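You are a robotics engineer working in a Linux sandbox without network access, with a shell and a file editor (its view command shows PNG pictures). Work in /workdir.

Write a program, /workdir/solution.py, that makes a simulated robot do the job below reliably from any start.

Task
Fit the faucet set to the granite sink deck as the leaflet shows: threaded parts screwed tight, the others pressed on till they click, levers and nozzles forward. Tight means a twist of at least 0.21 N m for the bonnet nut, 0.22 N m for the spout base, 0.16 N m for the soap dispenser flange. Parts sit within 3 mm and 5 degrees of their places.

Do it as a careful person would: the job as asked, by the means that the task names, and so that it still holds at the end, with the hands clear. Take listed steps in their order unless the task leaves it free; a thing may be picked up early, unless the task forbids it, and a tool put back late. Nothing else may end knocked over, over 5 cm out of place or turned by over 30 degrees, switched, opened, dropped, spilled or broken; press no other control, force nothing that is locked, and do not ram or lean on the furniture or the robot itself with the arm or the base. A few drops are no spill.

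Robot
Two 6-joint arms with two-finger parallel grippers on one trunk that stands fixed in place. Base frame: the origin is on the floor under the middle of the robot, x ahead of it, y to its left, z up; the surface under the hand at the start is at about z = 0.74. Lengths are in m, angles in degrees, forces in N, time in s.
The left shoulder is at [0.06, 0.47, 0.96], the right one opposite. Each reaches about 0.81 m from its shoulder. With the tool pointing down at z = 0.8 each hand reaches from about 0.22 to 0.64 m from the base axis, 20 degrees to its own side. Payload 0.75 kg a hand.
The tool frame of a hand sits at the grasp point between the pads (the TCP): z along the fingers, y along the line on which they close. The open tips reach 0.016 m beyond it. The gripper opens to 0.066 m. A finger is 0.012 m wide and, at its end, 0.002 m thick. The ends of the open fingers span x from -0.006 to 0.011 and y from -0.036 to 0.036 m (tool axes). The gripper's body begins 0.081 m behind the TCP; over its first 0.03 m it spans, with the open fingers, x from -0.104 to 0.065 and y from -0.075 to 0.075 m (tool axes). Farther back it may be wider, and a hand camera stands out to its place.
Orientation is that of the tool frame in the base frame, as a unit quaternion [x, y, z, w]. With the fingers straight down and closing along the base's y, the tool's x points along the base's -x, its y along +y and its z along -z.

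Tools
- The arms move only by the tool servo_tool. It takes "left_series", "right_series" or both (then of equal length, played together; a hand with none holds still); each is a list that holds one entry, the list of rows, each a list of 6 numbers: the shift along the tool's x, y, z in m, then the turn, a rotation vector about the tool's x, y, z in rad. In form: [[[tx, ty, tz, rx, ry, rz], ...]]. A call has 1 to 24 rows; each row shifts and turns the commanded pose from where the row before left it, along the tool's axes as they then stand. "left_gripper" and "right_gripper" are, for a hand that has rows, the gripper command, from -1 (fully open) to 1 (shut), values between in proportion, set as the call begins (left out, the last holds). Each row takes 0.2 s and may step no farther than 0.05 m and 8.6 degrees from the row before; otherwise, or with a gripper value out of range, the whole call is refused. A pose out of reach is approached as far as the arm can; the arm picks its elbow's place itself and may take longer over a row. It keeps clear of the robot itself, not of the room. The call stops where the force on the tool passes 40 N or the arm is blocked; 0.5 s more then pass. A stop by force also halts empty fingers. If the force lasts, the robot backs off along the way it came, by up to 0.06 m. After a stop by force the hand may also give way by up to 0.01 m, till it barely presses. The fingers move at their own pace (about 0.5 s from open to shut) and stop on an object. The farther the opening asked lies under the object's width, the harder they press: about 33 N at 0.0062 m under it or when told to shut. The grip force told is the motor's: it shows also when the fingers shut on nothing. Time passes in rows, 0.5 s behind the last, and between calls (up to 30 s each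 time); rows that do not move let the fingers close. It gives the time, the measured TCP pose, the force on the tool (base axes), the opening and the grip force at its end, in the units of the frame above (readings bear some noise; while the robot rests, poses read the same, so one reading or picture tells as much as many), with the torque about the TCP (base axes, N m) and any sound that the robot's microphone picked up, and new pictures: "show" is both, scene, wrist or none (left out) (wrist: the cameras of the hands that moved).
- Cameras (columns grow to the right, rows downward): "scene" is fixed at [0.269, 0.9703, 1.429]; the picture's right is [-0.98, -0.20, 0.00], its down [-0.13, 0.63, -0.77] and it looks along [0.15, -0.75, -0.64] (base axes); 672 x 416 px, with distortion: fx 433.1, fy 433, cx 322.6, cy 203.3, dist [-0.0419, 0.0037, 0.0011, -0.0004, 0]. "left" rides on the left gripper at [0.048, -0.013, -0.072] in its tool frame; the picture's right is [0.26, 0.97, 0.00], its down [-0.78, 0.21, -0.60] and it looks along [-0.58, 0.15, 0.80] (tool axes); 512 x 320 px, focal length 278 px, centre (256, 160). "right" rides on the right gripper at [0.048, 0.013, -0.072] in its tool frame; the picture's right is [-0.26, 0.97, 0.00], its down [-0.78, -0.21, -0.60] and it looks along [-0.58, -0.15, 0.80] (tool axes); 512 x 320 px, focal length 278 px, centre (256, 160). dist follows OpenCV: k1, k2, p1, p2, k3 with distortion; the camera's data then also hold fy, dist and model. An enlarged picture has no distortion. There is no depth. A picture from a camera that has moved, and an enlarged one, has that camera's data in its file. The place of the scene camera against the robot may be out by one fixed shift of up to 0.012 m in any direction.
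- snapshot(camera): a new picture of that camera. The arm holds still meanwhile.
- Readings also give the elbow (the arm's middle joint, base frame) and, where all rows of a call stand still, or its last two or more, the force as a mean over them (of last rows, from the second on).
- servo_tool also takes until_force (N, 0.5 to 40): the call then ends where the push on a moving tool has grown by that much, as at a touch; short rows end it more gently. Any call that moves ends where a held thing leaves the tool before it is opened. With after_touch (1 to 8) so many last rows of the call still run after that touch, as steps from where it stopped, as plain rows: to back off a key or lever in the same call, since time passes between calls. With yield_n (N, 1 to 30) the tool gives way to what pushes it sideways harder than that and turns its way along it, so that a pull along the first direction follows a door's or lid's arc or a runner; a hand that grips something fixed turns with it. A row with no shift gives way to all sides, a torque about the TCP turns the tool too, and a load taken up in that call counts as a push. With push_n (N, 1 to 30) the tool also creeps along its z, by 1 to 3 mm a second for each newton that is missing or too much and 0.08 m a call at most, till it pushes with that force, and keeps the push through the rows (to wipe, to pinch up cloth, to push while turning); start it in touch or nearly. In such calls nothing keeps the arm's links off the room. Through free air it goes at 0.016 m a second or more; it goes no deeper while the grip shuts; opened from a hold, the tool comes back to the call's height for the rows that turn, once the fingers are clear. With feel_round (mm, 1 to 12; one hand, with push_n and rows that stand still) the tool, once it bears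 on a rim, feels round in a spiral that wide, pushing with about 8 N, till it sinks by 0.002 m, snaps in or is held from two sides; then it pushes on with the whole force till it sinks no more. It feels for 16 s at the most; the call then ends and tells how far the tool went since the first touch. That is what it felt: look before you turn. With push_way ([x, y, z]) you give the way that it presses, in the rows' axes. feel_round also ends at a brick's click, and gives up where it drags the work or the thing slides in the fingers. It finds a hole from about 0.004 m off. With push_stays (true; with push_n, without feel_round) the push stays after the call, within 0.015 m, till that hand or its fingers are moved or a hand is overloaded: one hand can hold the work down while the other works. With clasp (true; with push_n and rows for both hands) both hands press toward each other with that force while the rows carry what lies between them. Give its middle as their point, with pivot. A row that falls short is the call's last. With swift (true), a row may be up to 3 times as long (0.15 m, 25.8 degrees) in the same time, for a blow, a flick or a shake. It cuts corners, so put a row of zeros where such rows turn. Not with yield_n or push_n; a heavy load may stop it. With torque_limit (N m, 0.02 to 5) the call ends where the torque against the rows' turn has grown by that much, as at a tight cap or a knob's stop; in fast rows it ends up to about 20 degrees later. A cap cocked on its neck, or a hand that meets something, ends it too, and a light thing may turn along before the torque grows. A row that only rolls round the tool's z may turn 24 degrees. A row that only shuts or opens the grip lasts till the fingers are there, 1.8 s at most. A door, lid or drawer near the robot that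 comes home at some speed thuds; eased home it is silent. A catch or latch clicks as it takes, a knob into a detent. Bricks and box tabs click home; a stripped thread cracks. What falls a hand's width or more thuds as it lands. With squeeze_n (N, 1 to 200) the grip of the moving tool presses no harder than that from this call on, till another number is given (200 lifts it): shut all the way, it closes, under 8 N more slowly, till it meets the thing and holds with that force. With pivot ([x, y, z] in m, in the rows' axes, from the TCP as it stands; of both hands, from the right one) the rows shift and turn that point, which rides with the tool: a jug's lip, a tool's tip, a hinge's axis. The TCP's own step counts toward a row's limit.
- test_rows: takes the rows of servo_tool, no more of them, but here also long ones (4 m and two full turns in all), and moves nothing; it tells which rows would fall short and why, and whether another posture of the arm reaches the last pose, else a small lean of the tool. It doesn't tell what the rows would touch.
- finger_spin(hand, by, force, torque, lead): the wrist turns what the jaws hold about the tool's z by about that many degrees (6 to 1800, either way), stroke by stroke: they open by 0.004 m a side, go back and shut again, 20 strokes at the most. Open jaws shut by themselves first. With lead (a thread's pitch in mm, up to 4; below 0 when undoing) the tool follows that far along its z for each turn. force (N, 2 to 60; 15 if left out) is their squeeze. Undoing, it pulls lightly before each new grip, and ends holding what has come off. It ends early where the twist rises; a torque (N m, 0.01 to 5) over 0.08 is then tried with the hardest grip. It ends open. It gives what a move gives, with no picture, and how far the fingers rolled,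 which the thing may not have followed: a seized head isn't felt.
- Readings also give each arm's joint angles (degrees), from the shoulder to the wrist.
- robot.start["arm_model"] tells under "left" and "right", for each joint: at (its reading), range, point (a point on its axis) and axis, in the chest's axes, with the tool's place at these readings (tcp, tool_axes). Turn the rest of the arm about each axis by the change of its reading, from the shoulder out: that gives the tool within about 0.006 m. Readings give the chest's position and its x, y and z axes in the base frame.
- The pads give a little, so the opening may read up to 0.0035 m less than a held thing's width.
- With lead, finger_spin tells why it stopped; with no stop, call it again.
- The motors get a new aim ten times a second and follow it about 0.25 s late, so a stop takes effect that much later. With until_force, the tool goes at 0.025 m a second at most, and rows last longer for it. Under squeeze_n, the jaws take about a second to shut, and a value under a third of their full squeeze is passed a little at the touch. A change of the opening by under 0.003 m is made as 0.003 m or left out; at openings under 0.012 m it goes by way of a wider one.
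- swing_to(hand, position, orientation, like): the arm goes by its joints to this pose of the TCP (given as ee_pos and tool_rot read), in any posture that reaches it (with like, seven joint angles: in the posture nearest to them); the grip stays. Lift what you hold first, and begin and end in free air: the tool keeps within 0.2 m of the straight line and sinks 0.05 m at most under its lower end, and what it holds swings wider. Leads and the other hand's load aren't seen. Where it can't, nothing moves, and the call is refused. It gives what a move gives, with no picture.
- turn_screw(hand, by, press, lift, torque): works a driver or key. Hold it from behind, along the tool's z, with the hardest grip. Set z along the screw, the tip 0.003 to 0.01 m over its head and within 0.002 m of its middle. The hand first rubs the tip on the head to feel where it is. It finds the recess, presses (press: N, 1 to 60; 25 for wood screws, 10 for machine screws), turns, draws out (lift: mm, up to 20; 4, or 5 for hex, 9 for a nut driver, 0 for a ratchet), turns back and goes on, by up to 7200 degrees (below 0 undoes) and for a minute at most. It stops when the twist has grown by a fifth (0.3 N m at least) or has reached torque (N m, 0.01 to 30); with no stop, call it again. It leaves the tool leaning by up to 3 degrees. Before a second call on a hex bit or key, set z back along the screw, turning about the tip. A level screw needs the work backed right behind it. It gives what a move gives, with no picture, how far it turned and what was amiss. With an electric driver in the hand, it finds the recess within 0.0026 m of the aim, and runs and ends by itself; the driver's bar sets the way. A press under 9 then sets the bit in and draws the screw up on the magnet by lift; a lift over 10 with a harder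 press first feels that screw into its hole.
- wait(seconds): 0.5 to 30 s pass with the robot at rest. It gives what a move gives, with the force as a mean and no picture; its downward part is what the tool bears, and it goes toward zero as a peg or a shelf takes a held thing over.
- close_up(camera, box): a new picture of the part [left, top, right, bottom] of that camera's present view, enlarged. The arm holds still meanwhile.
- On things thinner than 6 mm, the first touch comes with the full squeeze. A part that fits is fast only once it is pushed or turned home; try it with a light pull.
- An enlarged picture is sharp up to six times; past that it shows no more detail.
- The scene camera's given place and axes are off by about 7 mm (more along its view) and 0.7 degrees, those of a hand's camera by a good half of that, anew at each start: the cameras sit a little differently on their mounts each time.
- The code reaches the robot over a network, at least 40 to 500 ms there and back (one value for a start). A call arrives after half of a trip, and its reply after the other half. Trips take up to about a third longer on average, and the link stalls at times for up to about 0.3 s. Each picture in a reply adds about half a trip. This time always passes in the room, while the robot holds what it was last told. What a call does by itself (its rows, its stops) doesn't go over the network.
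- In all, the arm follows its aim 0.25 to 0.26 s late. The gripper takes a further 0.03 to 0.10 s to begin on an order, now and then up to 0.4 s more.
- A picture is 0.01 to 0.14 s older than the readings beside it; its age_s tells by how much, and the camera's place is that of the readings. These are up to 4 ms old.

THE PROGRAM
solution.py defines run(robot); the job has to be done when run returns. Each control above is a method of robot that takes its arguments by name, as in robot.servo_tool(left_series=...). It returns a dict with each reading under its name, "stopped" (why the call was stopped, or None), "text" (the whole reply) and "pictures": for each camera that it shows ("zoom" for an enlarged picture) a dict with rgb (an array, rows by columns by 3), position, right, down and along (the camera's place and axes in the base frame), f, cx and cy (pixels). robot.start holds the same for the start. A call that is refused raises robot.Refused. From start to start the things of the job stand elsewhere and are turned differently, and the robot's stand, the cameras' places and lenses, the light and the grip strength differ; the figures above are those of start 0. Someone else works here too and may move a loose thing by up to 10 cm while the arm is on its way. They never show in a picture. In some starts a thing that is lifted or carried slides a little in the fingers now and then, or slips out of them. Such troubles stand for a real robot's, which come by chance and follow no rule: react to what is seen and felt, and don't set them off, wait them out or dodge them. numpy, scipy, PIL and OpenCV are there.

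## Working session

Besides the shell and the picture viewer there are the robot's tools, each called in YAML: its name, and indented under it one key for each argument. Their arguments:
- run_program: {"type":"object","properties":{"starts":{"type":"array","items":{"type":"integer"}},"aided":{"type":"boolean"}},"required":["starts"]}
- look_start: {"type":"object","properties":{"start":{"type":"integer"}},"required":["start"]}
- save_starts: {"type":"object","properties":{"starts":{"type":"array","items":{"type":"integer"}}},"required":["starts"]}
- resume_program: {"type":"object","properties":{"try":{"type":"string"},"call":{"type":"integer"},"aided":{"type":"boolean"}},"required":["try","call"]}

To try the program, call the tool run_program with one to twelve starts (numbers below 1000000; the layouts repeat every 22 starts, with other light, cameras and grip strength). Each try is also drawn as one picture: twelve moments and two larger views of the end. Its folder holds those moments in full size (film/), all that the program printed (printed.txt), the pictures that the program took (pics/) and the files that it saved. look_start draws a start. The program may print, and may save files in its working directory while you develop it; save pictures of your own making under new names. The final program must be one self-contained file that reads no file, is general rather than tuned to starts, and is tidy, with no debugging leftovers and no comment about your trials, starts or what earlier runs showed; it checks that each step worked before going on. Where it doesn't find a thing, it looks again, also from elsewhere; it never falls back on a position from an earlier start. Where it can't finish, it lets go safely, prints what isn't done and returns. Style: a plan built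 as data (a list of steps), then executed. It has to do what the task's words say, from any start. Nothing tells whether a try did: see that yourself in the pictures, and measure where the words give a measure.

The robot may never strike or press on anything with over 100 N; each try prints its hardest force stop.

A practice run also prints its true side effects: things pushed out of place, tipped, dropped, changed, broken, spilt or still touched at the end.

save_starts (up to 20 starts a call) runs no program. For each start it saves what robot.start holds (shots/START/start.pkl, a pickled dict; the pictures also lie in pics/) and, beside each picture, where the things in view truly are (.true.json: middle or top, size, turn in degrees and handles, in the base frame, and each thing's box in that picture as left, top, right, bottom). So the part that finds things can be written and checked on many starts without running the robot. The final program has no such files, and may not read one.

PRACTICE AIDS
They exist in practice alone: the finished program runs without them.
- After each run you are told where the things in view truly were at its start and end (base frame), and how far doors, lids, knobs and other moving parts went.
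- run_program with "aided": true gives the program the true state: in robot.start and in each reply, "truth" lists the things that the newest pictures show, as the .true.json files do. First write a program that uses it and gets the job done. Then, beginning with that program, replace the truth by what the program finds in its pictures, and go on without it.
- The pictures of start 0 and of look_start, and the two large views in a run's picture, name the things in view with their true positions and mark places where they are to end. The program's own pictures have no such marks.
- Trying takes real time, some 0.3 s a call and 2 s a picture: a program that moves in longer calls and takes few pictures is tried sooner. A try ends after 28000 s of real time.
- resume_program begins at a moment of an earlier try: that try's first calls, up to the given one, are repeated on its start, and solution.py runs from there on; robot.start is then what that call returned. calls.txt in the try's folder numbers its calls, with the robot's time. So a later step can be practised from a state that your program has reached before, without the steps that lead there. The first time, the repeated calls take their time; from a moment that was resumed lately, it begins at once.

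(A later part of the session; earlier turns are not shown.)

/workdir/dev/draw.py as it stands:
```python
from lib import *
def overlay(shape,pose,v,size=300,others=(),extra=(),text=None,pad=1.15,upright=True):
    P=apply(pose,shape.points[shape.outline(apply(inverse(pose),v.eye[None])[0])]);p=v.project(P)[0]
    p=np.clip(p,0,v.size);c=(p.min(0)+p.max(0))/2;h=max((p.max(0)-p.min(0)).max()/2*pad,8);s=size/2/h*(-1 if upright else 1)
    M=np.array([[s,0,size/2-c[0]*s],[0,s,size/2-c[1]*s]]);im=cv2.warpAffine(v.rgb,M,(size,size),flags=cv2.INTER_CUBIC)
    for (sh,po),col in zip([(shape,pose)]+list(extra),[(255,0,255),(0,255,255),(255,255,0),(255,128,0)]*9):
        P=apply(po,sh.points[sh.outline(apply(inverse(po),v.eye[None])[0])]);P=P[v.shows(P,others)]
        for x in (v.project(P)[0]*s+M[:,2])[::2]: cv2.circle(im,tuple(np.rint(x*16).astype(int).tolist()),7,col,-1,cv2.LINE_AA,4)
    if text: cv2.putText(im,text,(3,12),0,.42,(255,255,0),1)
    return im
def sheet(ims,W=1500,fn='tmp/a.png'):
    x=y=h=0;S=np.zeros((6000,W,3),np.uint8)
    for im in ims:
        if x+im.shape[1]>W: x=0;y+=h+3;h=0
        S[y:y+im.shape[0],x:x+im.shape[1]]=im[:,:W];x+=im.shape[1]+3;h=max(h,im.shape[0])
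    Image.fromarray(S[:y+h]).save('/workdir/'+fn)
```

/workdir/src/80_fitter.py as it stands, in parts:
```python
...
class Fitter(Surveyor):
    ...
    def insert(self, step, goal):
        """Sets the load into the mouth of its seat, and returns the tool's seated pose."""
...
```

```bash
cd /workdir; cat src/80_fitter.py
```

```text
# ---------------------------------------------------------------- fitting parts to the deck

TWIST_FRICTION = 0.1


class Fitter(Surveyor):
    """Sets parts into their seats, fastens them and checks them."""

    def follow_deck(self, views, point, others=()):
        """Corrects the place of the deck and of all on it by views of a point's surroundings; returns the correction."""
        error, score = locate(self.scene.assembly(), np.eye(4), views, (2, 2, 1.2, 0.15, 0.15, 0.4), shift(*point), others)
        if 0 < score < FOUND:
            raise Lost("the deck is not where it was")
        moved = shift(*apply(error, point[None])[0]) @ turn(2, heading(error)) @ shift(*-point)
        self.scene.move_deck(moved)
        return moved

    def seated(self, step, thing):
        """The pose of a part in its seat, turned as it is now."""
        home = self.home(step)
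        return home @ turn(2, heading(inverse(home) @ thing.pose))

    def in_line(self, step, thing):
        """Whether a part is on its station, and so straight that a push can bring it home."""
        offset = np.linalg.norm((thing.pose - self.home(step))[:2, 3])
        return offset < 4 * MM and angle_between(thing.pose[:3, 2], UP) < (16 if step.ring else 5) * DEG

    def headroom(self, step):
        """Height over its seat from which a part is clear of all that stands at its station."""
        home = self.home(step)
        return max(apply(thing.pose, thing.shape.surface)[:, 2].max() for thing in self.scene.things
                   if not thing.loose and np.linalg.norm((thing.pose - home)[:2, 3]) < 0.01) - home[2, 3]

    def line_up(self, step, goal):
        """Brings the load near its seat, and returns the goal as seen from there."""
        arm, mouth = self.arm, shift(z=self.headroom(step)) @ goal
        rim = apply(mouth, lathe((14, -8), (14, 0), (7, 0), sides=12)[0].reshape(-1, 3))
        self.travel(self.lookout(self.places_near(mouth @ inverse(self.hold), (20, 35, 50, 65)), rim, margin=1), show="wrist")
        view = arm.view()
        self.measure_hold()
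        return self.follow_deck([view, view.enlarged(rim)], mouth[:3, 3], [(self.load.shape, view.tool @ self.hold)]) @ goal

    def enter(self, step, seat):
        """Feels for the mouth of the seat with light touches, and returns the tool's seated pose as felt, or None."""
        arm, top, entry = self.arm, self.headroom(step), (step.entry - step.seat) * MM
        inside = ((step.entry + step.slides) / 2 - step.seat) * MM
        stops = np.r_[top + 0.018, np.linspace(top + 0.01, entry + 0.004, 2 + int((top - entry) / 0.008))]
        spots = np.stack(np.meshgrid(*[np.linspace(-5, 5, 21) * MM] * 2), -1)
        chance, spot = np.exp(-0.5 * (spots ** 2).sum(-1) / (1.3 * MM) ** 2), np.zeros(2)
        self.reach(shift(z=stops[0]) @ seat)
        for _ in range(5):
            aim, arm.trim = shift(*spot) @ seat, arm.trim * [1, 1, 0]
            for height in stops:
                arm.glide(shift(z=height) @ aim, step=0.006)
                if height < stops[0] and (arm.pose - arm.target)[2, 3] > 6 * MM:
                    break
                arm.learn_trim((0.7, 0.7, 0.5))
            tried = (arm.pose - seat)[:2, 3]
            if self.press(aim, 8, inside - 1.2 * MM) < inside:
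                return shift(*(arm.pose - seat)[:2, 3]) @ seat
            chance *= 1 - 0.85 * np.exp(-(((spots - tried) ** 2).sum(-1) / (1.3 * MM) ** 2) ** 2)
            spot = spots.reshape(-1, 2)[ndimage.gaussian_filter(chance, 2).argmax()]
            arm.push = 0
            arm.glide(shift(z=top + 0.024) @ aim)
        return None

    @contextlib.contextmanager
    def watching(self, goal):
        """Turns the camera of the idle hand on a place for a while."""
        idle = self.arms[self.arm is self.arms[0]]
        parked, post = idle.goal, shift(0.34, 0.36 * idle.side, 1.06)
        idle.journey(idle.legs([idle.solve(post @ hand_down(math.atan2(*(goal - post)[1::-1, 3]), 25 * DEG))]))
        try:
            yield
        finally:
            idle.journey(idle.legs([parked]))

    def sight_load(self, point):
        """Finds where the load is against the deck near a point, from both hands."""
        arm, load, hold, views = self.arm, self.load, self.squash @ self.hold, []
        for watcher in self.arms:
            arm.note(watcher.call([STILL], show="wrist"))
            pose = arm.pose @ hold
            view = watcher.view().enlarged(np.vstack([apply(pose, load.shape.sparse), point + np.array([[1, 1, -1], [-1, -1, -1]]) * 0.026]))
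            error, score = locate(self.scene.assembly(), np.eye(4), [view], (2, 2, 2, 0.1, 0.1, 0.1), shift(*point), [(load.shape, pose)])
            views += [view.within(error @ arm.pose)] * bool(score > FOUND)
        spread = (1.5, 1.5, 1.5, 2, 2, 0.1 if self.router.grasps(load).round else 2.5)
        others = [(shape, inverse(arm.pose) @ pose) for shape, pose in self.scene.around(point, load)]
        seen, score = locate(load.shape, hold, views, spread, self.hold @ shift(*load.shape.middle), others)
        if score > 0.6 * FOUND:
            self.hold = seen @ inverse(hold) @ self.hold

    def hover(self, goal, heights):
        """Brings the load down over a goal, with stops at which the aim is corrected."""
        self.reach(shift(z=heights[0]) @ goal @ inverse(self.hold))
        for height in heights:
            self.arm.glide(shift(z=height) @ goal @ inverse(self.hold), step=0.006)
            self.arm.learn_trim((0.6, 0.6, 0.5))

    def lower(self, goal, depth):
        """Lets the load down over a goal in small steps, to a depth below it or until it is held up; returns how far it leans."""
        arm, tool = self.arm, goal @ inverse(self.hold)
        for height in np.arange((arm.target - tool)[2, 3], -depth - 6 * MM, -1.5 * MM)[1:]:
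            arm.glide(shift(z=height) @ tool)
            arm.learn_trim((0.6, 0.6, 0))
            if (arm.pose - tool)[2, 3] < -depth:
                break
        self.measure_hold()
        return (arm.pose @ self.hold)[:2, 2]

    def slip_on(self, step, goal):
        """Lowers a ring over its stud. Where it lands on the rim it tips in the fingers, which tells where to aim next."""
        arm, ring, aside = self.arm, self.load, np.zeros(2)
        with self.watching(goal):
            mouth = shift(z=step.entry * MM) @ self.line_up(step, shift(z=-step.slides * MM) @ goal)
            for _ in range(5):
                self.hover(shift(*aside) @ mouth, [20 * MM, 13 * MM])
                self.sight_load(mouth[:3, 3])
                lean = self.lower(shift(*aside) @ mouth, 3.5 * MM)
                if np.linalg.norm(lean) < 4 * DEG and (arm.pose @ self.hold - mouth)[2, 3] < -2 * MM:
                    break
                aside = 0.6 * aside - 1.2 * MM * lean / max(np.linalg.norm(lean), 4 * DEG)
                arm.glide(shift(z=0.026) @ arm.target, step=0.006)
            else:
                raise Failed(f"the {ring.kind} does not go on")
            arm.glide(shift(z=(step.slides - step.entry + 3.5) * MM) @ arm.target, step=0.002)
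            self.let_go()
        ring.pose = self.home(step)
        return True

    def face(self, goal):
        """Turns the load about its axis until it points as the goal does; returns the turn."""
        arm, turned = self.arm, np.eye(4)
        for _ in range(3):
            self.measure_hold()
            pose = arm.pose @ self.hold
            error = heading(inverse(pose) @ goal)
            if abs(error) < 1.2 * DEG:
                break
            fix = about(shift(*pose[:3, 3]), turn(2, error))
            arm.glide(fix @ arm.target, step=0.003, show="wrist")
            turned = fix @ turned
        return turned

    def press(self, seat, force, depth=-1):
        """Pushes straight down until the tool is below the depth or sinks no more; returns its height over the seat.

        What the tool stays behind its command is asked of the joints as a force, so that the push does not slant.
        """
        arm = self.arm
        now, trim, clicks = arm.pose[2, 3] - seat[2, 3], arm.trim, arm.clicks
        height = min(arm.target[2, 3] - seat[2, 3] - arm.push * arm.give, now)
        for _ in range(40):
            before, limit = now, now - 0.003 - force * arm.give
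            height = max(height - 0.004 - min(arm.push, 4) * arm.give, limit)
            level = max(height, now - 0.003)
            arm.learn_trim((0.55, 0.55, 0))
            arm.push = (level - height) / arm.give + 0.1
            arm.glide(shift(z=level) @ seat, step=0.003)
            now = arm.pose[2, 3] - seat[2, 3]
            if arm.cut_short or arm.clicks > clicks or now < depth or height == limit and before - now < 0.4 * MM:
                break
        arm.trim = trim
        self.feel_load()
        return now

    def pull_off(self):
        """Pulls the load straight up until its catch lets go."""
        arm, start = self.arm, self.arm.target
        for arm.push in range(-4, -37, -4):
            arm.glide(shift(z=0.003) @ start, step=0.003)
            if arm.cut_short or (arm.pose - start)[2, 3] > 0.008:
                break
        arm.push = 0

    def stroke(self, pose, caution):
        """The least and the greatest angle by which the hand can go round a part at this pose."""
        arm, hand, relief = self.arm, self.scene.hand, self.scene.relief(self.load, caution)
        angles = np.arange(-130, 131, 5) * DEG
        tools = pose @ turn(2, angles) @ inverse(self.hold)
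        q = arm.solve(tools, arm.goal)
        free = arm.comfortable(q) & np.isfinite(relief.crowding(apply(tools, hand.points(self.grip.gap)), hand.margins))
        smooth = np.abs(np.diff(q, axis=0)).max(1) < 16 * DEG
        low = high = len(angles) // 2
        while high - low < 24:
            ways = [(abs(q[new, 5]), new) for new, link in ((low - 1, low - 1), (high + 1, high))
                    if 0 <= new < len(angles) and free[new] and smooth[link]]
            if not ways:
                break
            low, high = min(low, min(ways)[1]), max(high, min(ways)[1])
        return angles[low], angles[high]

    def screw(self, step, seat):
        """Turns the load home stroke by stroke, then tightens it in small steps; returns the twist reached."""
        arm = self.arm
        self.press(seat, 3)
        arm.ease()
        pose = shift(z=2 * MM) @ seat @ self.hold
        low, high = self.stroke(pose, 1)
        if high - low < 59 * DEG:
            low, high = self.stroke(pose, 0.33)
        period = 2 * math.pi / self.grip.sides if self.grip.sides else 5 * DEG

        def go_round(start, end, height=0.0, pace=7.5 * DEG, **options):
            angles = np.linspace(start, end, int(abs(end - start) / pace) + 2)[1:]
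            arm.play(arm.through(shift(z=height) @ pose @ turn(2, angles) @ inverse(self.hold)), **options)

        def regrip(start, end):
            arm.fingers(self.grip.gap)
            if not arm.aim_known:
                arm.swing(arm.solve(pose @ turn(2, start) @ inverse(self.hold), arm.goal))
            go_round(start, end)
            arm.learn_trim((0.5, 0.5, 0.5))
            arm.fingers(0)
            return end

        angle, turned, twists = 0.0, 0.0, None
        for _ in range(260 if high - low > 14 * DEG else 0):
            if turned > 5.5 * 2 * math.pi:
                break
            if angle < low + DEG or not arm.aim_known:
                flats = angle + (high - angle + DEG) // period * period
                angle = regrip(angle, flats if flats > low + DEG else high)
            elif twists is None:
                go_round(angle, low, -1.5 * MM, 6 * DEG, rest=0, torque_limit=0.15)
                reached = heading(inverse(pose) @ arm.pose @ self.hold) if arm.cut_short else low
                angle, turned, twists = reached, turned + max(angle - reached, 5 * DEG), [] if arm.cut_short else None
            else:
                go_round(angle, angle - 3 * DEG, -MM, rest=1)
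                angle, twists = angle - 3 * DEG, twists + [arm.torque[2] - TWIST_FRICTION]
                if twists[-1] > 1.7 * step.twist or len(twists) > 12 and max(twists) > 1.15 * step.twist:
                    return max(twists)
                if len(twists) > 12:
                    twists = None
        raise Failed("the thread does not take")

    def insert(self, step, goal):
        """Sets the load into the mouth of its seat, and returns the tool's seated pose."""
        self.arm.clicks = 0
        for _ in range(3):
            goal = self.line_up(step, goal)
            if step.watched:
                mouth = shift(z=self.headroom(step)) @ goal
                self.hover(mouth, [20 * MM])
                with self.watching(mouth):
                    self.sight_load(mouth[:3, 3])
            seat = self.enter(step, goal @ inverse(self.hold))
            if seat is not None:
                return self.face(goal) @ seat if family(step.part) in KEYED else seat
        raise Failed(f"the {step.part} does not go in")

    def fasten(self, step, seat):
        """Screws or presses the load home and lets go of it; returns whether it was felt or heard to get fast."""
        arm, twist = self.arm, 0.0
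        if step.twist:
            twist = self.screw(step, seat)
        else:
            if arm.clicks < 1 or not step.clicks:
                self.press(seat, step.push, -12 * MM)
            arm.ease()
        self.let_go()
        return twist >= step.twist and (arm.clicks > 0 or not step.clicks)

    def fasten_again(self, step, thing):
        """Presses on the top of a part that is not home yet, or else takes hold of it anew."""
        if family(step.part) not in TOPS:
            move = self.router.regrasp(thing, bool(step.twist))
            self.aim_at(thing, move)
            self.grab(thing, move)
            return self.fasten(step, shift(z=(self.home(step) - thing.pose)[2, 3]) @ self.arm.target) or not step.twist
        top = apply(thing.pose, thing.shape.surface)[:, 2].max() - thing.shape.high[2] - self.home(step)[2, 3]
        thing.pose = self.seated(step, thing)
        move = self.router.push_on(thing)
        self.use(move.arm)
        arm = self.arm
        self.follow_deck([self.look_at(thing, shift(z=top) @ thing.pose @ move.grasp)], thing.middle, [(thing.shape, shift(z=top) @ thing.pose)])
        seat = self.seated(step, thing) @ move.grasp
        arm.set_gap(move.grip.gap)
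        self.travel(shift(z=top + 0.03) @ seat)
        arm.approach(shift(z=top + 2 * MM) @ seat, -UP)
        self.press(seat, step.push, -6 * MM)
        arm.ease()
        arm.glide(shift(z=top + 0.03) @ seat)
        return True

    def straighten(self, step, thing, beyond):
        """Turns a part in its seat towards the front, and beyond by an angle that the fingers' give takes up."""
        move = self.router.next_turn(thing, self.home(step) @ turn(2, beyond))
        if self.aim_at(thing, move):
            self.grab(thing, move)
            arm, start, angle = self.arm, self.arm.target, heading(inverse(thing.pose) @ move.pose)
            angles = np.linspace(0, angle, int(abs(angle) / (4 * DEG)) + 3)[1:]
            arm.play(arm.through(about(thing.pose, turn(2, angles)) @ start), show="wrist")
            self.face(move.pose)
            self.let_go()

    def inspect(self, step, thing, tool):
        """Finds the pose of a part on its station, if it can from near a tool pose."""
        view = self.look_at(thing, tool)
        self.follow_deck([view], thing.pose[:3, 3], [(thing.shape, thing.pose)])
        expected = self.seated(step, thing)
        details = corners(thing.shape) if thing.shape.radius < 0.08 else np.array(list(itertools.product((-0.02, 0.02), (-0.02, 0.02), (0, 0.06))))
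        views, others = [view, view.enlarged(apply(expected, details))], self.scene.around(thing.middle, thing)
        spread = (0.4, 0.4, 3, 0.7, 0.7, 1 if self.router.grasps(thing).round else 10)
        pose, score = locate(thing.shape, expected, views, spread, expected, others)
        if step.ring:
            cocked = shift(z=18 * MM) @ expected
            hooked = locate(thing.shape, cocked, views, (1.3, 1.3, 2, 16, 16, 0.1), cocked, others, tries=8)
            pose, score = max((pose, score), hooked, key=lambda fit: fit[1])
        if score < FOUND * (1 + step.ring) or (pose - expected)[2, 3] < -4 * MM:
            raise Lost(f"the {step.part} is not on its station")
        thing.pose = pose

    def check(self, step, thing):
        """Looks at a part on its station, and returns its height over its seat and its turn from forward."""
        try:
            self.inspect(step, thing, self.arm.target)
        except Lost:
            self.inspect(step, thing, None)
        home = self.home(step)
        return (thing.pose - home)[2, 3], heading(inverse(home) @ thing.pose) if family(step.part) in KEYED else 0.0
```

```bash
cd /workdir; cat src/85_deck.py src/90_job.py
```

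```text
# ---------------------------------------------------------------- making room behind the deck

# The studs by which each end of the deck can be pulled. Parts that are clicked on would come off.
HANDLES = {-1: "air gap body", 1: "soap stud"}
AWKWARD = 5.0
ASTRAY = 40 * MM


def swung(deck, side, distance):
    """The deck's pose once the foot on one side has come forward by a distance, while the other has stayed."""
    return about(deck @ shift(0, -side * DECK_FOOT), turn(2, side * np.sign(deck[0, 0]) * distance / (2 * DECK_FOOT))) @ deck


class Shifter(Fitter):
    """Slides the deck forward, end by end, to get at a part behind it or to bring a station nearer, and back in the end."""

    def __init__(self, robot):
        super().__init__(robot)
        self.deck_place, self.tow_left = None, 42 * MM

    def survey(self, steps):
        super().survey(steps)
        if self.deck_place is None:
            self.deck_place = self.scene.deck.pose

    def under(self, deck, things, margin):
        """The things that the deck would meet or cover at a pose."""
        return [thing for thing in things
                if (np.abs(apply(inverse(deck) @ thing.pose, thing.shape.sparse)) < [0.047 + margin, 0.244, 0.068]).all(1).any()]

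    def fits(self, *decks):
        fixtures = self.scene.of_kind(*FIXTURES)
        return not any(self.under(deck, fixtures, 0.01) or abs(heading(inverse(self.deck_place) @ deck)) > 21 * DEG for deck in decks)

    def on_deck_at(self, deck, coming=()):
        return [thing.moved(deck @ inverse(self.scene.deck.pose)) for thing in [*self.scene.on_deck(), *coming]]

    def handle(self, side):
        """The stud at one end of the deck, as long as it is bare."""
        stud = self.scene.of_kind(HANDLES[side])[0]
        return stud if sum(np.linalg.norm((thing.pose - stud.pose)[:2, 3]) < 0.01 for thing in self.scene.on_deck()) == 1 else None

    def pull_for(self, thing, coming):
        """The side to pull first, and the deck's pose then and in the end, to get at a part; None if that is not called for."""
        scene, grasps, deck = self.scene, self.router.grasps(thing), self.scene.deck.pose

        def awkwardness(pose):
            relief = scene.relief(thing, things=scene.of_kind(*FIXTURES) + self.on_deck_at(pose, coming))
            return min(grasps.rate(arm, thing.pose, relief, 2 * AWKWARD).min() for arm in self.arms)

        if thing.middle[0] < deck[0, 3] + 0.05 or awkwardness(deck) < AWKWARD:
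            return None
        enough = awkwardness(shift(-0.25) @ deck) + 1
        if awkwardness(deck) <= enough:
            return None
        pulls = itertools.combinations_with_replacement(np.arange(0, 0.121, 0.02), 2)
        for (short, long), side in itertools.product(sorted(pulls, key=lambda pull: sum(pull) + 0.6 * pull[1])[1:], (1, -1)):
            halfway = swung(deck, side, long)
            end = swung(halfway, -side, short)
            if self.handle(side) and (not short or self.handle(-side)) and self.fits(halfway, end) and awkwardness(end) < enough:
                return side, swung(halfway, side, 0.008), shift(-0.008) @ end
        return None

    def pull_near(self, step, thing):
        """Likewise, for a station that is too far out for the arm to lift its heavy part there."""
        grasps, deck, side = self.router.grasps(thing), self.scene.deck.pose, np.sign(STATIONS[step.station])
        if not grasps.weight or not self.handle(side):
            return None
        move = self.router.next_move(thing, self.home(step), step)

        def strain(pose):
            return grasps.strain(move.arm, pose @ inverse(deck) @ move.pose, move.grasp)[0]

        poses = [pose for pose in (swung(deck, side, distance) for distance in np.arange(0.04, 0.101, 0.01))
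                 if self.fits(pose) and (self.deck_place - pose)[0, 3] < 1.15 * ASTRAY]
        if not move.final or strain(deck) < 0.4 or not poses:
            return None
        pose = min(poses, key=lambda pose: max(strain(pose), 0))
        return side, pose, pose

    def swing_deck(self, side, angle):
        """Moves the tool along with one end of the deck as that swings by an angle."""
        arm, pivot = self.arm, self.scene.deck.pose @ shift(0, -side * DECK_FOOT)
        motions = about(pivot, turn(2, np.linspace(0, angle, int(abs(angle) / (0.6 * DEG)) + 2)[1:]))
        arm.play(arm.through(motions @ arm.target))
        arm.learn_trim((1, 1, 0))
        arm.play([arm.goal], rest=4)
        lag = shift(*(arm.pose - arm.target)[:2, 3])
        self.scene.move_deck(lag @ motions[-1])
        arm.trim = arm.trim * [0, 0, 1]
        arm.glide(lag @ arm.target)

    def drag(self, side, pose):
        """Takes the deck by the stud on one side, and swings it to a pose."""
        deck, handle = self.scene.deck.pose, self.handle(side)
        move = self.router.drag(handle, pose @ inverse(deck))
        if move.cost >= HOPELESS:
            return False
        self.use(move.arm)
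        self.follow_deck([self.look_at(handle, handle.pose @ move.grasp)], handle.middle)
        self.grab(handle, move)
        self.swing_deck(side, heading(inverse(deck) @ pose))
        self.let_go()
        return True

    def push_back(self):
        """Pushes the deck back with the fingertips, end by end, while it is astray."""
        scene, feet = self.scene, np.array([[0, DECK_FOOT, 0], [0, -DECK_FOOT, 0]])
        for _ in range(3):
            deck = scene.deck.pose
            astray = (apply(self.deck_place, feet) - apply(deck, feet))[:, 0]
            side = 1 - 2 * astray.argmax()
            back = swung(deck, side, min(0.01 - astray.max(), 0))
            if astray.mean() < 1.2 * ASTRAY or not self.fits(back):
                return
            edge = deck @ shift(-np.sign(deck[0, 0]) * 0.05, side * 0.205, -0.012) @ turn(2, math.pi * (deck[0, 0] < 0))
            arm, tool = self.router.nudge(edge, back @ inverse(deck))
            self.use(arm)
            self.follow_deck([self.look_at(scene.of_kind(HANDLES[side])[0], tool)], edge[:3, 3])
            tool = scene.deck.pose @ inverse(deck) @ tool
            arm.fingers(0)
            self.travel(shift(-0.03) @ tool)
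            arm.approach(tool, unit(edge[:3, 0]))
            self.swing_deck(side, heading(inverse(deck) @ back))
            arm.glide(shift(-0.03) @ arm.target)

    def shift_deck(self, shifting):
        """Makes the first swing of a shift, after clearing away the parts in its way; returns whether it did."""
        if not shifting:
            return False
        scene, (side, halfway, end) = self.scene, shifting
        for _ in range(12):
            ahead = [other for other in scene.things if other.is_part and (other.middle - scene.deck.middle)[0] < 0]
            in_the_way = self.under(halfway, ahead, 0.018) + self.under(end, ahead, 0.018)
            if not in_the_way:
                return self.drag(side, halfway)
            move = self.router.clear_away(in_the_way[0], [*self.on_deck_at(shift(-0.02) @ halfway), *self.on_deck_at(shift(-0.02) @ end)])
            if self.pick_up(in_the_way[0], move):
                self.set_down(move.pose)
        return False

    def tow(self, step, thing):
        """Draws a heavy part a little nearer in its stand, if the arm can't lift it where it is; returns whether it set out to."""
        if not self.router.grasps(thing).weight or thing.pose[2, 2] < 0.9 or self.in_line(step, thing):
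            return False
        move = self.router.next_move(thing, self.home(step), step)
        strain = self.router.grasps(thing).strain(move.arm, thing.pose, move.grasp)[0]
        distance = min(0.012 + 0.05 * strain, self.tow_left)
        if strain < 0.1 or distance < 0.01:
            return False
        if self.aim_at(thing, move):
            self.grab(thing, move)
            arm, self.tow_left = self.arm, self.tow_left - distance
            for _ in range(3):
                arm.glide(shift(*distance / 3 * unit((arm.shoulder - thing.middle) * [1, 1, 0])) @ arm.target, step=0.003)
                arm.learn_trim((0.7, 0.7, 0))
            self.let_go()
        return True
# ---------------------------------------------------------------- the job

ATTEMPTS = 6
TIME_LIMIT = 5200
HEIGHT_TOLERANCE = 3 * MM
TURN_TOLERANCE = 2.5 * DEG
LOCKED_TURN_TOLERANCE = 4.2 * DEG


class Job(Shifter):
    """Works through a plan, and starts a step over when it goes wrong."""

    def __init__(self, robot, plan):
        super().__init__(robot)
        self.troubles = (Failed, robot.Refused, ArithmeticError, LookupError, ValueError, cv2.error)
        self.to_do = list(plan)

    def part_for(self, step):
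        things = [thing for thing in self.scene.of_kind(step.part) if thing.loose]
        if not things:
            raise Lost(f"the {step.part} can't be found")
        return min(things, key=lambda thing: np.linalg.norm((thing.pose - self.home(step))[:3, 3]))

    def mount(self, step, thing, latched=False):
        """Brings a part to its station, by as many moves as that takes, and fastens it; returns whether it got fast."""
        for _ in range(8):
            move = self.router.next_move(thing, shift(z=step.slides * step.ring * MM) @ self.home(step), step)
            if self.aim_at(thing, move):
                self.grab(thing, move)
                if latched:
                    self.pull_off()
                self.lift()
                if move.final and step.ring:
                    return self.slip_on(step, move.pose)
                if move.final:
                    return self.fasten(step, self.insert(step, move.pose))
                self.set_down(move.pose)
                latched = False
        raise Failed(f"the {step.part} can't be brought to its station")

    def finish(self, step, thing, fast):
        """Checks a part on its station, and presses, turns or refits it until it sits right."""
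        presses = nudges = 0
        for _ in range(14):
            height, turned = self.check(step, thing)
            if step.swivels and abs(turned) > min(TURN_TOLERANCE + nudges * DEG / 2, LOCKED_TURN_TOLERANCE):
                self.straighten(step, thing, -np.sign(turned) * min(1 + nudges, 4) * DEG)
                nudges += abs(turned) < 8 * DEG
            elif abs(turned) > LOCKED_TURN_TOLERANCE or not self.in_line(step, thing):
                fast = self.mount(step, thing, latched=step.clicks)
            elif fast and height < HEIGHT_TOLERANCE + presses * MM:
                return
            elif presses < 3:
                fast, presses = self.fasten_again(step, thing), presses + 1
            else:
                break
        raise Failed(f"the {step.part} does not sit right")

    def make_room(self, step):
        """Shifts the deck or the stand if a step calls for that; returns whether anything may have moved.

        Before a stud that serves as a handle is covered, the needs of all later steps are looked after as well.
        """
        if self.tow(step, self.part_for(step)):
            return True
        coming = []
        for step in self.to_do if step.station in HANDLES.values() else [step]:
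            for thing in [self.part_for(step)] if any(thing.loose for thing in self.scene.of_kind(step.part)) else ():
                if self.shift_deck(self.pull_for(thing, coming) or self.pull_near(step, thing)):
                    return True
                coming.append(Thing(thing.kind, thing.shape, self.home(step)))
        return False

    def fit(self, step):
        for _ in range(6):
            if not self.make_room(step):
                break
            self.survey(self.to_do)
        thing = self.part_for(step)
        self.finish(step, thing, not self.in_line(step, thing) and self.mount(step, thing))
        thing.pose, thing.loose = self.seated(step, thing), False

    def free_hand(self):
        """Takes the hand away from the work, and leaves on the table what it holds."""
        arm = self.arm
        arm.push = 0
        if self.load and not self.load.loose:
            self.let_go()
        elif self.load:
            self.set_down(self.router.aside(arm, self.load, self.hold))
        else:
            arm.fingers(max(arm.gap, (1 - arm.grip) / 2 * GRIP_OPEN))
            self.back_off()

    def carry_out(self):
        """Fits the parts one by one; those that it could not fit stay in to_do."""
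        failures, surveyed = 0, False
        while self.to_do and failures < ATTEMPTS and max(arm.reply["time_s"] for arm in self.arms) < TIME_LIMIT:
            step = self.to_do[0]
            try:
                if failures:
                    self.free_hand()
                if not surveyed:
                    self.survey(self.to_do)
                surveyed = True
                self.fit(step)
                print(f"{step.part} fitted at the {step.station}")
                self.to_do, failures = self.to_do[1:], 0
            except self.troubles as trouble:
                print(f"{step.part}: {trouble}")
                failures, surveyed = failures + 1, False

    def withdraw(self):
        """Tidies up, lets go of everything and parks the arm."""
        for action in [self.push_back] * (not self.to_do) + [self.free_hand, self.park]:
            try:
                action()
            except self.troubles as trouble:
                print(trouble)


def run(robot):
    job = Job(robot, PLAN)
    job.carry_out()
    job.withdraw()
    print("Not done: " + ", ".join(step.part for step in job.to_do) if job.to_do else "All parts are fitted.")
```

```bash
cd /workdir; cat dev/full.py dev/harness.py dev/wrap_whole.py; head -c 1500 dev/lib.py; ls runs/041_start26 | head -30; head -5 runs/041_start26/calls.txt | cut -c1-300; cat tmp/sim_now.txt; nproc
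```

```text
"""whole job with logging"""
from harness import *
import traceback,resource
def note(*a):
    say(*a);print(*a,file=H.steps,flush=True)
def now(): return f'#{H.base+H.robot.n}'
class J(Job):
    def find_all(s,views,steps,points=None):
        t=time.process_time();H.quiet=True;r=super().find_all(views,steps,points);H.quiet=False
        note('FIND',now(),len(views),'missing',r,round(time.process_time()-t),'s');s.V=views
        if points is not None: pickle.dump(([a.errors for a in s.arms],points,s.arm.reply.get('truth')),open('cal.pkl','wb'))
        return r
    stored=False
    def survey(s,steps):
        if s.stored: s.stored=False;return
        old=[(t.kind,t.middle) for t in s.scene.things];super().survey(steps)
        if not old: save_scene(s)
        for th in s.scene.things:
            d=[np.linalg.norm(m-th.middle) for k,m in old if k==th.kind]
            if old and (not d or min(d)>.004):
                note('  MOVED',th.kind,fmt(th.middle,n=0),'by',round(min(d or [9])*1e3),'lean',round(angle_between(th.pose[:3,2],UP)/DEG))
                o=s.scene.around(th.middle,th);b=best_views(s.V,apply(th.pose,th.shape.points),o,1)
                if b: tile(overlay(th.shape,th.pose,b[0],size=160,others=o,text=f'{now()} found {th.kind}'))
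    def fit(s,step):
        i=PLAN.index(step);snap(s,f'{i}_{H.base+H.robot.n}');note(f'STEP {i} {step.part} {now()} t{s.arm.reply["time_s"]:.0f}')
        if s.arm.reply["time_s"]>getattr(H,'cap',1e9): raise TimeoutError
        try: super().fit(step)
        except Exception as e:
            note('  TROUBLE',now(),repr(e),'<',' '.join(f.name for f in traceback.extract_tb(e.__traceback__)[1:]))
            try: scene_zoom(s.arm.pose[:3,3],.12,'trouble');wide(s.arm.view(),'trouble')
            except Exception as e2: say('nopic',e2)
            raise
    def free_hand(s):
        try: super().free_hand()
        except Exception as e: note('  FREE TROUBLE',now(),repr(e),'<',' '.join(f.name for f in traceback.extract_tb(e.__traceback__)[1:]));raise
    def grab(s,thing,move):
        T=thing.pose@move.grasp
        note(f'  grab {now()} {move.arm.name[0]} cost {move.cost:.0f} grip {thing.kind} {move.grip.low}/{move.grip.depth} tilt {math.degrees(math.acos(-T[2,2])):.0f} at {fmt(thing.middle,n=0)}'+('' if move.final else f' > {fmt(move.pose[:2,3],n=0)}'))
        super().grab(thing,move)
    def enter(s,step,seat):
        n=H.robot.n;r=super().enter(step,seat);note(f'  enter {now()} calls {H.robot.n-n}','MISS' if r is None else fmt((r-seat)[:2,3]));return r
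    def let_go(s):
        if s.load.kind=='gasket':
            P=s.arm.pose@s.hold;note(f'  drop {now()} lean {angle_between(P[:3,2],UP)/DEG:.1f} at',fmt((P-s.home(PLAN[0]))[:3,3]),'gap',s.arm.gap)
        super().let_go()
    def measure_hold(s):
        super().measure_hold()
        if s.load.kind=='gasket':
            P=s.arm.pose@s.hold;say(f'   ring lean {angle_between(P[:3,2],UP)/DEG:.1f} at',fmt((P-s.home(PLAN[0]))[:3,3]),'hold',fmt(s.hold[:3,3]),'gap',s.arm.gap,s.arm.reply[s.arm.name+'_grip_force'])
    def sight_load(s,p):
        h=s.arm.pose@s.hold;super().sight_load(p);note('  sighted',now(),fmt((s.arm.pose@s.hold-h)[:3,3]),'hold',fmt(s.hold[:3,3]))
    def lower(s,goal,depth):
        r=super().lower(goal,depth);note(f'  lower {now()} lean {fmt(r/DEG,1)} at',fmt((s.arm.pose@s.hold-s.home(PLAN[0]))[:3,3]),'aim',fmt((goal-s.home(PLAN[0]))[:2,3]),'gap',s.arm.gap)
        try: scene_zoom(goal[:3,3],.05,'lower')
        except Exception as e: say('nopic',e)
        return r
    def tow(s,step,thing):
        p=thing.pose;r=super().tow(step,thing)
        if r: note('  TOW',now(),fmt((thing.pose-p)[:3,3]))
        return r
    def swing_deck(s,side,angle):
        d=s.scene.deck.pose;super().swing_deck(side,angle);note('  SWING',now(),side,round(angle/DEG),fmt((s.scene.deck.pose-d)[:2,3]),'gap',s.arm.gap)
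    def face(s,goal):
        r=super().face(goal)
        if abs(heading(r))>0: note(f'  face {now()} {heading(r)/DEG:.1f}')
        return r
    def drag(s,side,pose):
        d=s.scene.deck.pose;r=super().drag(side,pose);note(f'  DRAG {now()} {side} {fmt((pose-d)[:2,3])} {heading(inverse(d)@pose)/DEG:.1f} {r}');return r
    def screw(s,step,seat):
        n=H.robot.n;r=super().screw(step,seat);note(f'  screw {now()} calls {H.robot.n-n} twist {r:.2f}');return r
    def fasten(s,step,seat):
        r=super().fasten(step,seat)
        if not r: note('  NOT FAST',now())
        return r
    def fasten_again(s,step,thing):
        c=sum(a.clicks for a in s.arms);r=super().fasten_again(step,thing);note('  again',now(),r,'clicks',sum(a.clicks for a in s.arms)-c);return r
    def check(s,step,thing):
        r=super().check(step,thing);P=thing.middle
        T=sorted([t for t in s.arm.reply.get('truth') or [] if family(step.part).split()[-1] in t['name'] and 'deck' not in t['name']],key=lambda t:np.linalg.norm(P-t['centre']))[:1]
        note(f'  check {now()} h {r[0]*1e3:.1f} turn {r[1]/DEG:.1f} lean {angle_between(thing.pose[:3,2],UP)/DEG:.0f}',*[f"| true foot {t['foot_top_z'][0]*1e3-808-step.seat:.0f} tilt {t['tilt']}" for t in T]);return r
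def begin(robot):
    H.steps=open('steps.txt','w');return start(robot)
def whole(w):
    names(w)
    try: w.carry_out();w.withdraw();note('LEFT',[s.part for s in w.to_do],now(),'t',round(w.arm.reply['time_s']),'cpu',round(time.process_time()),'real',round(time.time()-H.t0),'MB',resource.getrusage(0).ru_maxrss>>10)
    except Exception: note('CRASH',traceback.format_exc()[-330:])
    finally: flush()
def which(robot):
    for n in range(22):
        try:
            if np.allclose(pickle.load(open(f'/workdir/shots/{n}/start.pkl','rb'))['left_ee_pos'],robot.start['left_ee_pos'],atol=2e-4): return n
        except FileNotFoundError: pass
def quick(robot,cls,plan=PLAN):
    """a job that starts from the stored survey of this start"""
    n=which(robot);d=sorted(glob.glob(f'/workdir/runs/03[12]_start{n}'))[-1];w=cls(begin(robot),plan);w.number=n;w.stored=True;names(w)
    for a,e in zip(w.arms,pickle.load(open(d+'/cal.pkl','rb'))[0]):
        w.scene.table=TABLE+HEADROOM-.02;w.arm=a;w.park()
    for a,e in zip(w.arms,pickle.load(open(d+'/cal.pkl','rb'))[0]):
        a.errors=e;a.sample.locate();a.swing(a.q)
    w.scene.table,T=pickle.load(open(d+'/things.pkl','rb'))
    for k,p,l in T: w.scene.add(k,p,l)
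    if not w.scene.of_kind('rails'): w.scene.add('rails',w.scene.of_kind('tray')[0].pose,True)
    w.scene.area=np.vstack([apply(t.pose,t.shape.sparse)[:,:2] for t in w.scene.things if t.kind!='sprayer'])
    return w
"""dev wrappers: log of calls, overlays of fits, state snapshots"""
import lib
from lib import *
from draw import overlay,sheet
import os
class H:
    out=None;tiles=[];robot=None;t0=time.time();nsheet=0
def say(*a):
    print(*a,file=H.out,flush=True)
def fmt(x,k=1000,n=1): return '['+' '.join(f'{v*k:.{n}f}' for v in np.ravel(x))+']'
def start(robot):
    H.out=open('out.txt','w');H.robot=Log(robot);H.tiles=[];H.nsheet=0;return H.robot
def flush():
    if H.tiles:
        x=y=h=0;W=1500;S=np.zeros((4000,W,3),np.uint8)
        for im in H.tiles:
            if x+im.shape[1]>W: x=0;y+=h+3;h=0
            S[y:y+im.shape[0],x:x+im.shape[1]]=im[:,:W];x+=im.shape[1]+3;h=max(h,im.shape[0])
        Image.fromarray(S[:y+h]).save(f'sheet{H.nsheet:02d}.jpg',quality=88);H.nsheet+=1;H.tiles=[]
def tile(im,text=None):
    im=np.ascontiguousarray(im).copy()
    if text: cv2.putText(im,text,(3,12),0,.42,(255,255,0),1)
    H.tiles.append(im)
    if sum(t.shape[0]*t.shape[1] for t in H.tiles)>1500*900: flush()
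NAMES={}
_locate=lib.locate
def locate_(shape,pose,views,spread,frame=None,others=(),**k):
    p,s=_locate(shape,pose,views,spread,frame,others,**k)
    if H.out and not getattr(H,'quiet',False):
        n=NAMES.get(id(shape),'deck+');c=shape.middle if frame is None or n!='deck+' else frame[:3,3];m=apply(p,c[None])[0]-apply(pose,c[None])[0]
        say(f'   fit {n} {spread[0]} score {s:.2f} moved {fmt(m)} turned {fmt(Rotation.from_matrix((p@inverse(pose))[:3,:3]).as_rotvec(),1/DEG)} -> {fmt(p[:3,3])}')
        if (spread[0]==3.5 and spread[1]<1 or spread[0]==1) and s<getattr(H,'last',0)+.06: return p,s
        H.last=s
        try: tile(overlay(shape,p,views[-1],size=240,others=others,text=f'{H.base+H.robot.n} {n} {s:.2f}'))
        except Exception as e: say('overlay',e)
    return p,s
lib.locate=locate_;locate=locate_
_call=Arm.call
def call_(self,rows,**o):
    if H.robot.n>3200 or self.reply['time_s']>getattr(H,'cap',1e9)+500: raise TimeoutError
    goal=self.target;r=_call(self,rows,**o);e=to_step(inverse(goal)@self.pose)
    extra=[l for l in r['text'].split('\n') if not l.startswith(('left_','right_','time_s','chest','left joints allow','right joints allow','stops so far'))]
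    say(f'{H.base+H.robot.n} t{r["time_s"]:.0f} {self.name[0]} n{len(rows)} {({k:(np.round(v,2).tolist() if k in("push_way","pivot") else v) for k,v in o.items() if k!="show"} or "")} at {fmt(self.pose[:3,3])} err {fmt(self.pose[:3,3]-goal[:3,3])} {fmt(goal[:3,:3]@e[3:],1/DEG)} F{fmt(self.force,1,0)} T{fmt(self.torque,1,2)} gap {self.gap*1e3:.1f}'+(f' push {self.push:.0f}' if self.push else ''),' | '.join(x for x in extra if x.strip())[:300])
    return r
Arm.call=call_
def names(w):
    for k,s in w.scene.shapes.items(): NAMES[id(s)]=k
def scene_zoom(P,size=.08,text=''):
    c=H.robot.start['pictures']['scene'];d=np.array(P)-c['position'];z=d@c['along'];u=c['cx']+c['f']*(d@c['right'])/z;v=c['cy']+c['f']*(d@c['down'])/z;h=max(size*c['f']/z/2,30)
    r=H.robot.close_up(camera='scene',box=[int(u-1.6*h),int(v-h),int(u+1.6*h),int(v+h)]);im=r['pictures']['zoom']['rgb']
    tile(cv2.resize(im,None,fx=240/im.shape[0],fy=240/im.shape[0],interpolation=cv2.INTER_AREA),f'{H.robot.n} {text}')
def wide(v,text=''):
    tile(cv2.resize(v.rgb[::-1,::-1],(384,240),interpolation=cv2.INTER_AREA),f'{H.robot.n} {text}')
def resumed(robot,number):
    """fills in what robot.start lacks after a resume"""
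    first=pickle.load(open(f'/workdir/shots/{number}/start.pkl','rb'))
    H.first=first;robot.start={**first,**robot.start,'pictures':first['pictures']}
def snap(w,tag):
    th=w.scene.things
    S=dict(call=H.base+H.robot.n,things=[(t.kind,t.pose,t.loose) for t in th],arm=w.arm and w.arm.name,load=w.load and th.index(w.load),hold=w.hold,grip=w.grip and w.grip.__dict__,
           scene={k:v for k,v in w.scene.__dict__.items() if k not in('shapes','hand','things','unseen')},deck=(getattr(w,'deck_place',None),getattr(w,'returns_left',6)),arms=[{k:getattr(a,k) for k in('errors','goal','way','trim','push','aim','aim_known','grip')} for a in w.arms])
    pickle.dump(S,open(f'snap_{tag}.pkl','wb'));say('SNAP',tag,S['call'])
H.base=0
def restore(robot,cls,fn,plan=PLAN):
    S=pickle.load(open('/workdir/runs/'+fn,'rb'));w=cls(robot,plan);names(w);w.scene.__dict__.update(S['scene']);H.base=S['call']
    for k,p,l in S['things']: w.scene.add(k,p,l)
    if not w.scene.of_kind('rails'): w.scene.add('rails',w.scene.of_kind('tray')[0].pose,True)
    w.deck_place,w.returns_left=S.get('deck',(None,6))
    for a,d in zip(w.arms,S['arms']):
        a.__dict__.update(d);a.sample=Arm(Fake(H.first),a.name).sample;a.sample.arm=a
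        if a.name==S['arm']: w.arm=a
    if S['load'] is not None: w.load=w.scene.things[S['load']];w.hold=S['hold'];w.grip=Grip(**{k:v for k,v in S['grip'].items() if k!='place'})
    return w
def side_look(w,P,size=.04,dist=.16,tilts=(62,55,48),text='',yaws=(0,-15,15,-30,30,-45,45,-60,60),px=400):
    a=w.arm;P=np.array(P);rel=w.scene.relief(w.load)
    for tilt in tilts:
      for yaw in yaws:
        for dd in(dist,dist*1.3,dist*1.7):
          R=hand_down(yaw*DEG,tilt*DEG);d=R[:3,:3]@unit(np.array([-.25,.1*a.side,.95]))
          T=shift(*(P-d*dd-R[:3,:3]@[.048,-.013*a.side,-.072]))@R;q=a.solve(T)
          if a.comfortable(q) and w.clear(q[None],rel):
            try: w.travel(T,show='wrist')
            except Failed: continue
            v=a.view().enlarged(P+size/2*np.vstack([np.eye(3),-np.eye(3)]));H.robot.note('tag',('side',text,P))
            tile(cv2.resize(v.rgb[::-1,::-1],None,fx=px/v.rgb.shape[0],fy=px/v.rgb.shape[0]),f'{H.robot.n} {text}');return v
    say('no side look',text)

def truth(w,name):
    return [(t['centre'],t['foot_top_z'],t['yaw'],t['tilt']) for t in w.arm.reply.get('truth',[]) if name in t['name']]
def save_scene(w,V=None):
    pickle.dump((w.scene.table,[(t.kind,t.pose,t.loose) for t in w.scene.things]),open('things.pkl','wb'))
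    pickle.dump([a.errors for a in w.arms],open('errors.pkl','wb'))
import sys; sys.path.insert(0,'/workdir/dev')
from full import *
import lib
def run(robot):
    lib.ATTEMPTS=4;H.cap=4200
    whole(J(begin(robot),PLAN))
"""loads src/*.py into one namespace, plus dev helpers"""
import glob,pickle,sys,time,json
for _f in sorted(glob.glob('/workdir/src/*.py')): exec(compile(open(_f).read(),_f,'exec'))
np.set_printoptions(suppress=True, precision=4, linewidth=200)
from PIL import Image
sys.path.insert(0,'/workdir/dev')
from base import Log,load
class Fake:
    def __init__(s,start): s.start=start
def replay(d):
    """arms and views of a logged run"""
    L=load(d);first=L[0][2]
    if 'arm_model' not in first or 'left' not in first['pictures']:
        f=pickle.load(open('/workdir/shots/%s/start.pkl'%d.rstrip('/').split('start')[-1],'rb'));first={**f,**first,'pictures':f['pictures']}
    rb=Fake(first);arms=[Arm(rb,'left'),Arm(rb,'right')];A={a.name:a for a in arms};V=[];tag=None;cam=None
    for i,(n,k,r) in enumerate(L):
        if n=='note':
            if k=='tag': tag=r
            continue
        if 'left_ee_pos' in r:
            for a in arms: a.note(r)
        for c,p in r['pictures'].items():
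            h=k.get('camera') if c=='zoom' else c
            if h in A:
                v=View(A[h],p);v.zoom=c=='zoom';v.tag=tag;v.truth=r.get('truth');v.i=i;V.append(v)
    return arms,V,L
cal.pkl
calls.txt
errors.pkl
film
film.png
log.pkl
out.txt
pics
printed.txt
sheet00.jpg
sheet01.jpg
sheet02.jpg
sheet03.jpg
sheet04.jpg
sheet05.jpg
sheet06.jpg
sheet07.jpg
sheet08.jpg
snap_0_61.pkl
snap_10_562.pkl
snap_11_604.pkl
snap_12_645.pkl
snap_13_803.pkl
snap_14_971.pkl
snap_15_1054.pkl
snap_16_1102.pkl
snap_17_1135.pkl
snap_18_1162.pkl
snap_19_1218.pkl
snap_1_104.pkl
1 3.4 s swing_to
2 7.8 s servo_tool
3 9.0 s swing_to
4 14.1 s servo_tool
5 19.3 s servo_tool
2
```

```bash
cd /workdir; for d in runs/032_start*; do echo $d $(stat -c %y $d/out.txt $d/log.pkl $d/printed.txt 2>/dev/null | cut -c12-19); done; for d in runs/041_start*; do echo $d $(tail -1 $d/steps.txt 2>/dev/null| cut -c1-120); done; cat dev/base.py dev/draw.py; python3 - <<'E'
import pickle,sys
sys.path.insert(0,'dev')
E
grep -h "real" runs/032_start*/printed.txt | cut -c1-200; cat tmp/sim_now.txt | cut -c1-700
```

```text
runs/032_start1 01:45:34 01:40:37 01:37:54
runs/032_start10 01:45:12 01:40:15 01:37:52
runs/032_start12 01:45:30 01:40:33 01:37:55
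runs/032_start14 01:44:20 01:40:02 01:37:38
runs/032_start15 01:45:19 01:40:16 01:37:55
runs/032_start16 01:45:40 01:40:52 01:38:13
runs/032_start18 01:45:28 01:40:13 01:37:37
runs/032_start19 01:45:38 01:40:48 01:38:14
runs/032_start3 01:45:39 01:40:40 01:38:14
runs/032_start4 01:45:30 01:40:56 01:38:11
runs/032_start7 01:44:39 01:40:00 01:37:36
runs/032_start8 01:44:52 01:40:06 01:37:38
runs/041_start22 LEFT [] #1093 t 3021 cpu 310 real 4276 MB 380
runs/041_start23 enter #538 calls 10 [-1.2 -0.1]
runs/041_start26 LEFT [] #1341 t 3939 cpu 433 real 5094 MB 363
runs/041_start29 LEFT [] #1357 t 3344 cpu 399 real 4689 MB 386
runs/041_start31 enter #292 calls 9 [-0.1 -0.8]
runs/041_start34 LEFT ['cover', 'flange', 'holder', 'pump', 'pump head', 'sprayer', 'spout'] #1171 t 3053 cpu 359 real 3703 MB 329
runs/041_start35 enter #395 calls 10 [-1.0 -0.6]
runs/041_start41 LEFT ['cover', 'flange', 'holder', 'pump', 'pump head', 'sprayer', 'spout'] #1044 t 2530 cpu 203 real 3397 MB 351
import numpy as np, pickle, math
from scipy.spatial.transform import Rotation as Rot
np.set_printoptions(suppress=True, precision=4, linewidth=200)
DOWN=Rot.from_quat([0,1,0,0]).as_matrix()
def rz(d): return Rot.from_euler('z',d,degrees=True).as_matrix()
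def ry(d): return Rot.from_euler('y',d,degrees=True).as_matrix()
def rx(d): return Rot.from_euler('x',d,degrees=True).as_matrix()
def ori(yaw=0,pitch=0,roll=0): return rz(yaw)@ry(-pitch)@rx(roll)@DOWN
class Log:
    """wraps robot and logs all replies"""
    def __init__(s,robot):
        s.r=robot; s.start=robot.start; s.Refused=robot.Refused; s.f=open('log.pkl','wb'); s.n=0
        pickle.dump(('start',{},robot.start),s.f); s.f.flush()
    def __getattr__(s,name):
        def call(**k):
            r=getattr(s.r,name)(**k); s.n+=1
            pickle.dump((name,k,r),s.f); s.f.flush()
            return r
        return call
    def note(s,tag,data):
        pickle.dump(('note',tag,data),s.f); s.f.flush()
def load(d):
    L=[]
    with open(d+'/log.pkl','rb') as f:
        while True:
            try: L.append(pickle.load(f))
            except EOFError: return L
class Arm:
    def __init__(s,robot,h):
        s.robot=robot;s.h=h;s.take(robot.start);s.cp=s.p.copy();s.cR=s.R.copy()
    def take(s,r):
        h=s.h; s.last=r
        s.p=np.array(r[h+'_ee_pos']);s.R=Rot.from_quat(r[h+'_tool_rot']).as_matrix();s.q=np.array(r[h+'_joint angles']);s.F=np.array(r[h+'_wrist_force']);s.gap=r[h+'_finger_gap']
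        return r
    def swing(s,p,R,**k):
        r=s.take(s.robot.swing_to(hand=s.h,position=[float(x) for x in p],orientation=[float(x) for x in Rot.from_matrix(R).as_quat()],**k)); s.cp=np.array(p,float);s.cR=R.copy(); return r
    def go(s,p,R=None,step=0.04,rest=1,**k):
        p=np.array(p,float); R=s.cR if R is None else R
        w=Rot.from_matrix(s.cR.T@R).as_rotvec()
        n=int(max(1,math.ceil(np.linalg.norm(p-s.cp)/step),math.ceil(np.degrees(np.linalg.norm(w))/8)))
        rows=[];Rc=s.cR.copy();d=(p-s.cp)/n
        for i in range(n):
            rows.append([*map(float,Rc.T@d),*map(float,w/n)]);Rc=Rc@Rot.from_rotvec(w/n).as_matrix()
        rows+=[[0.]*6]*rest
        for i in range(0,len(rows),24):
            r=s.take(s.robot.servo_tool(**{s.h+'_series':[rows[i:i+24]]},**k))
            if r['stopped']: print('STOP',r['stopped'])
        s.cp=p;s.cR=R.copy(); return r
from lib import *
def overlay(shape,pose,v,size=300,others=(),extra=(),text=None,pad=1.15,upright=True):
    P=apply(pose,shape.points[shape.outline(apply(inverse(pose),v.eye[None])[0])]);p=v.project(P)[0]
    p=np.clip(p,0,v.size);c=(p.min(0)+p.max(0))/2;h=max((p.max(0)-p.min(0)).max()/2*pad,8);s=size/2/h*(-1 if upright else 1)
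    M=np.array([[s,0,size/2-c[0]*s],[0,s,size/2-c[1]*s]]);im=cv2.warpAffine(v.rgb,M,(size,size),flags=cv2.INTER_CUBIC)
    for (sh,po),col in zip([(shape,pose)]+list(extra),[(255,0,255),(0,255,255),(255,255,0),(255,128,0)]*9):
        P=apply(po,sh.points[sh.outline(apply(inverse(po),v.eye[None])[0])]);P=P[v.shows(P,others)]
        for x in (v.project(P)[0]*s+M[:,2])[::2]: cv2.circle(im,tuple(np.rint(x*16).astype(int).tolist()),7,col,-1,cv2.LINE_AA,4)
    if text: cv2.putText(im,text,(3,12),0,.42,(255,255,0),1)
    return im
def sheet(ims,W=1500,fn='tmp/a.png'):
    x=y=h=0;S=np.zeros((6000,W,3),np.uint8)
    for im in ims:
        if x+im.shape[1]>W: x=0;y+=h+3;h=0
        S[y:y+im.shape[0],x:x+im.shape[1]]=im[:,:W];x+=im.shape[1]+3;h=max(h,im.shape[0])
    Image.fromarray(S[:y+h]).save('/workdir/'+fn)
```

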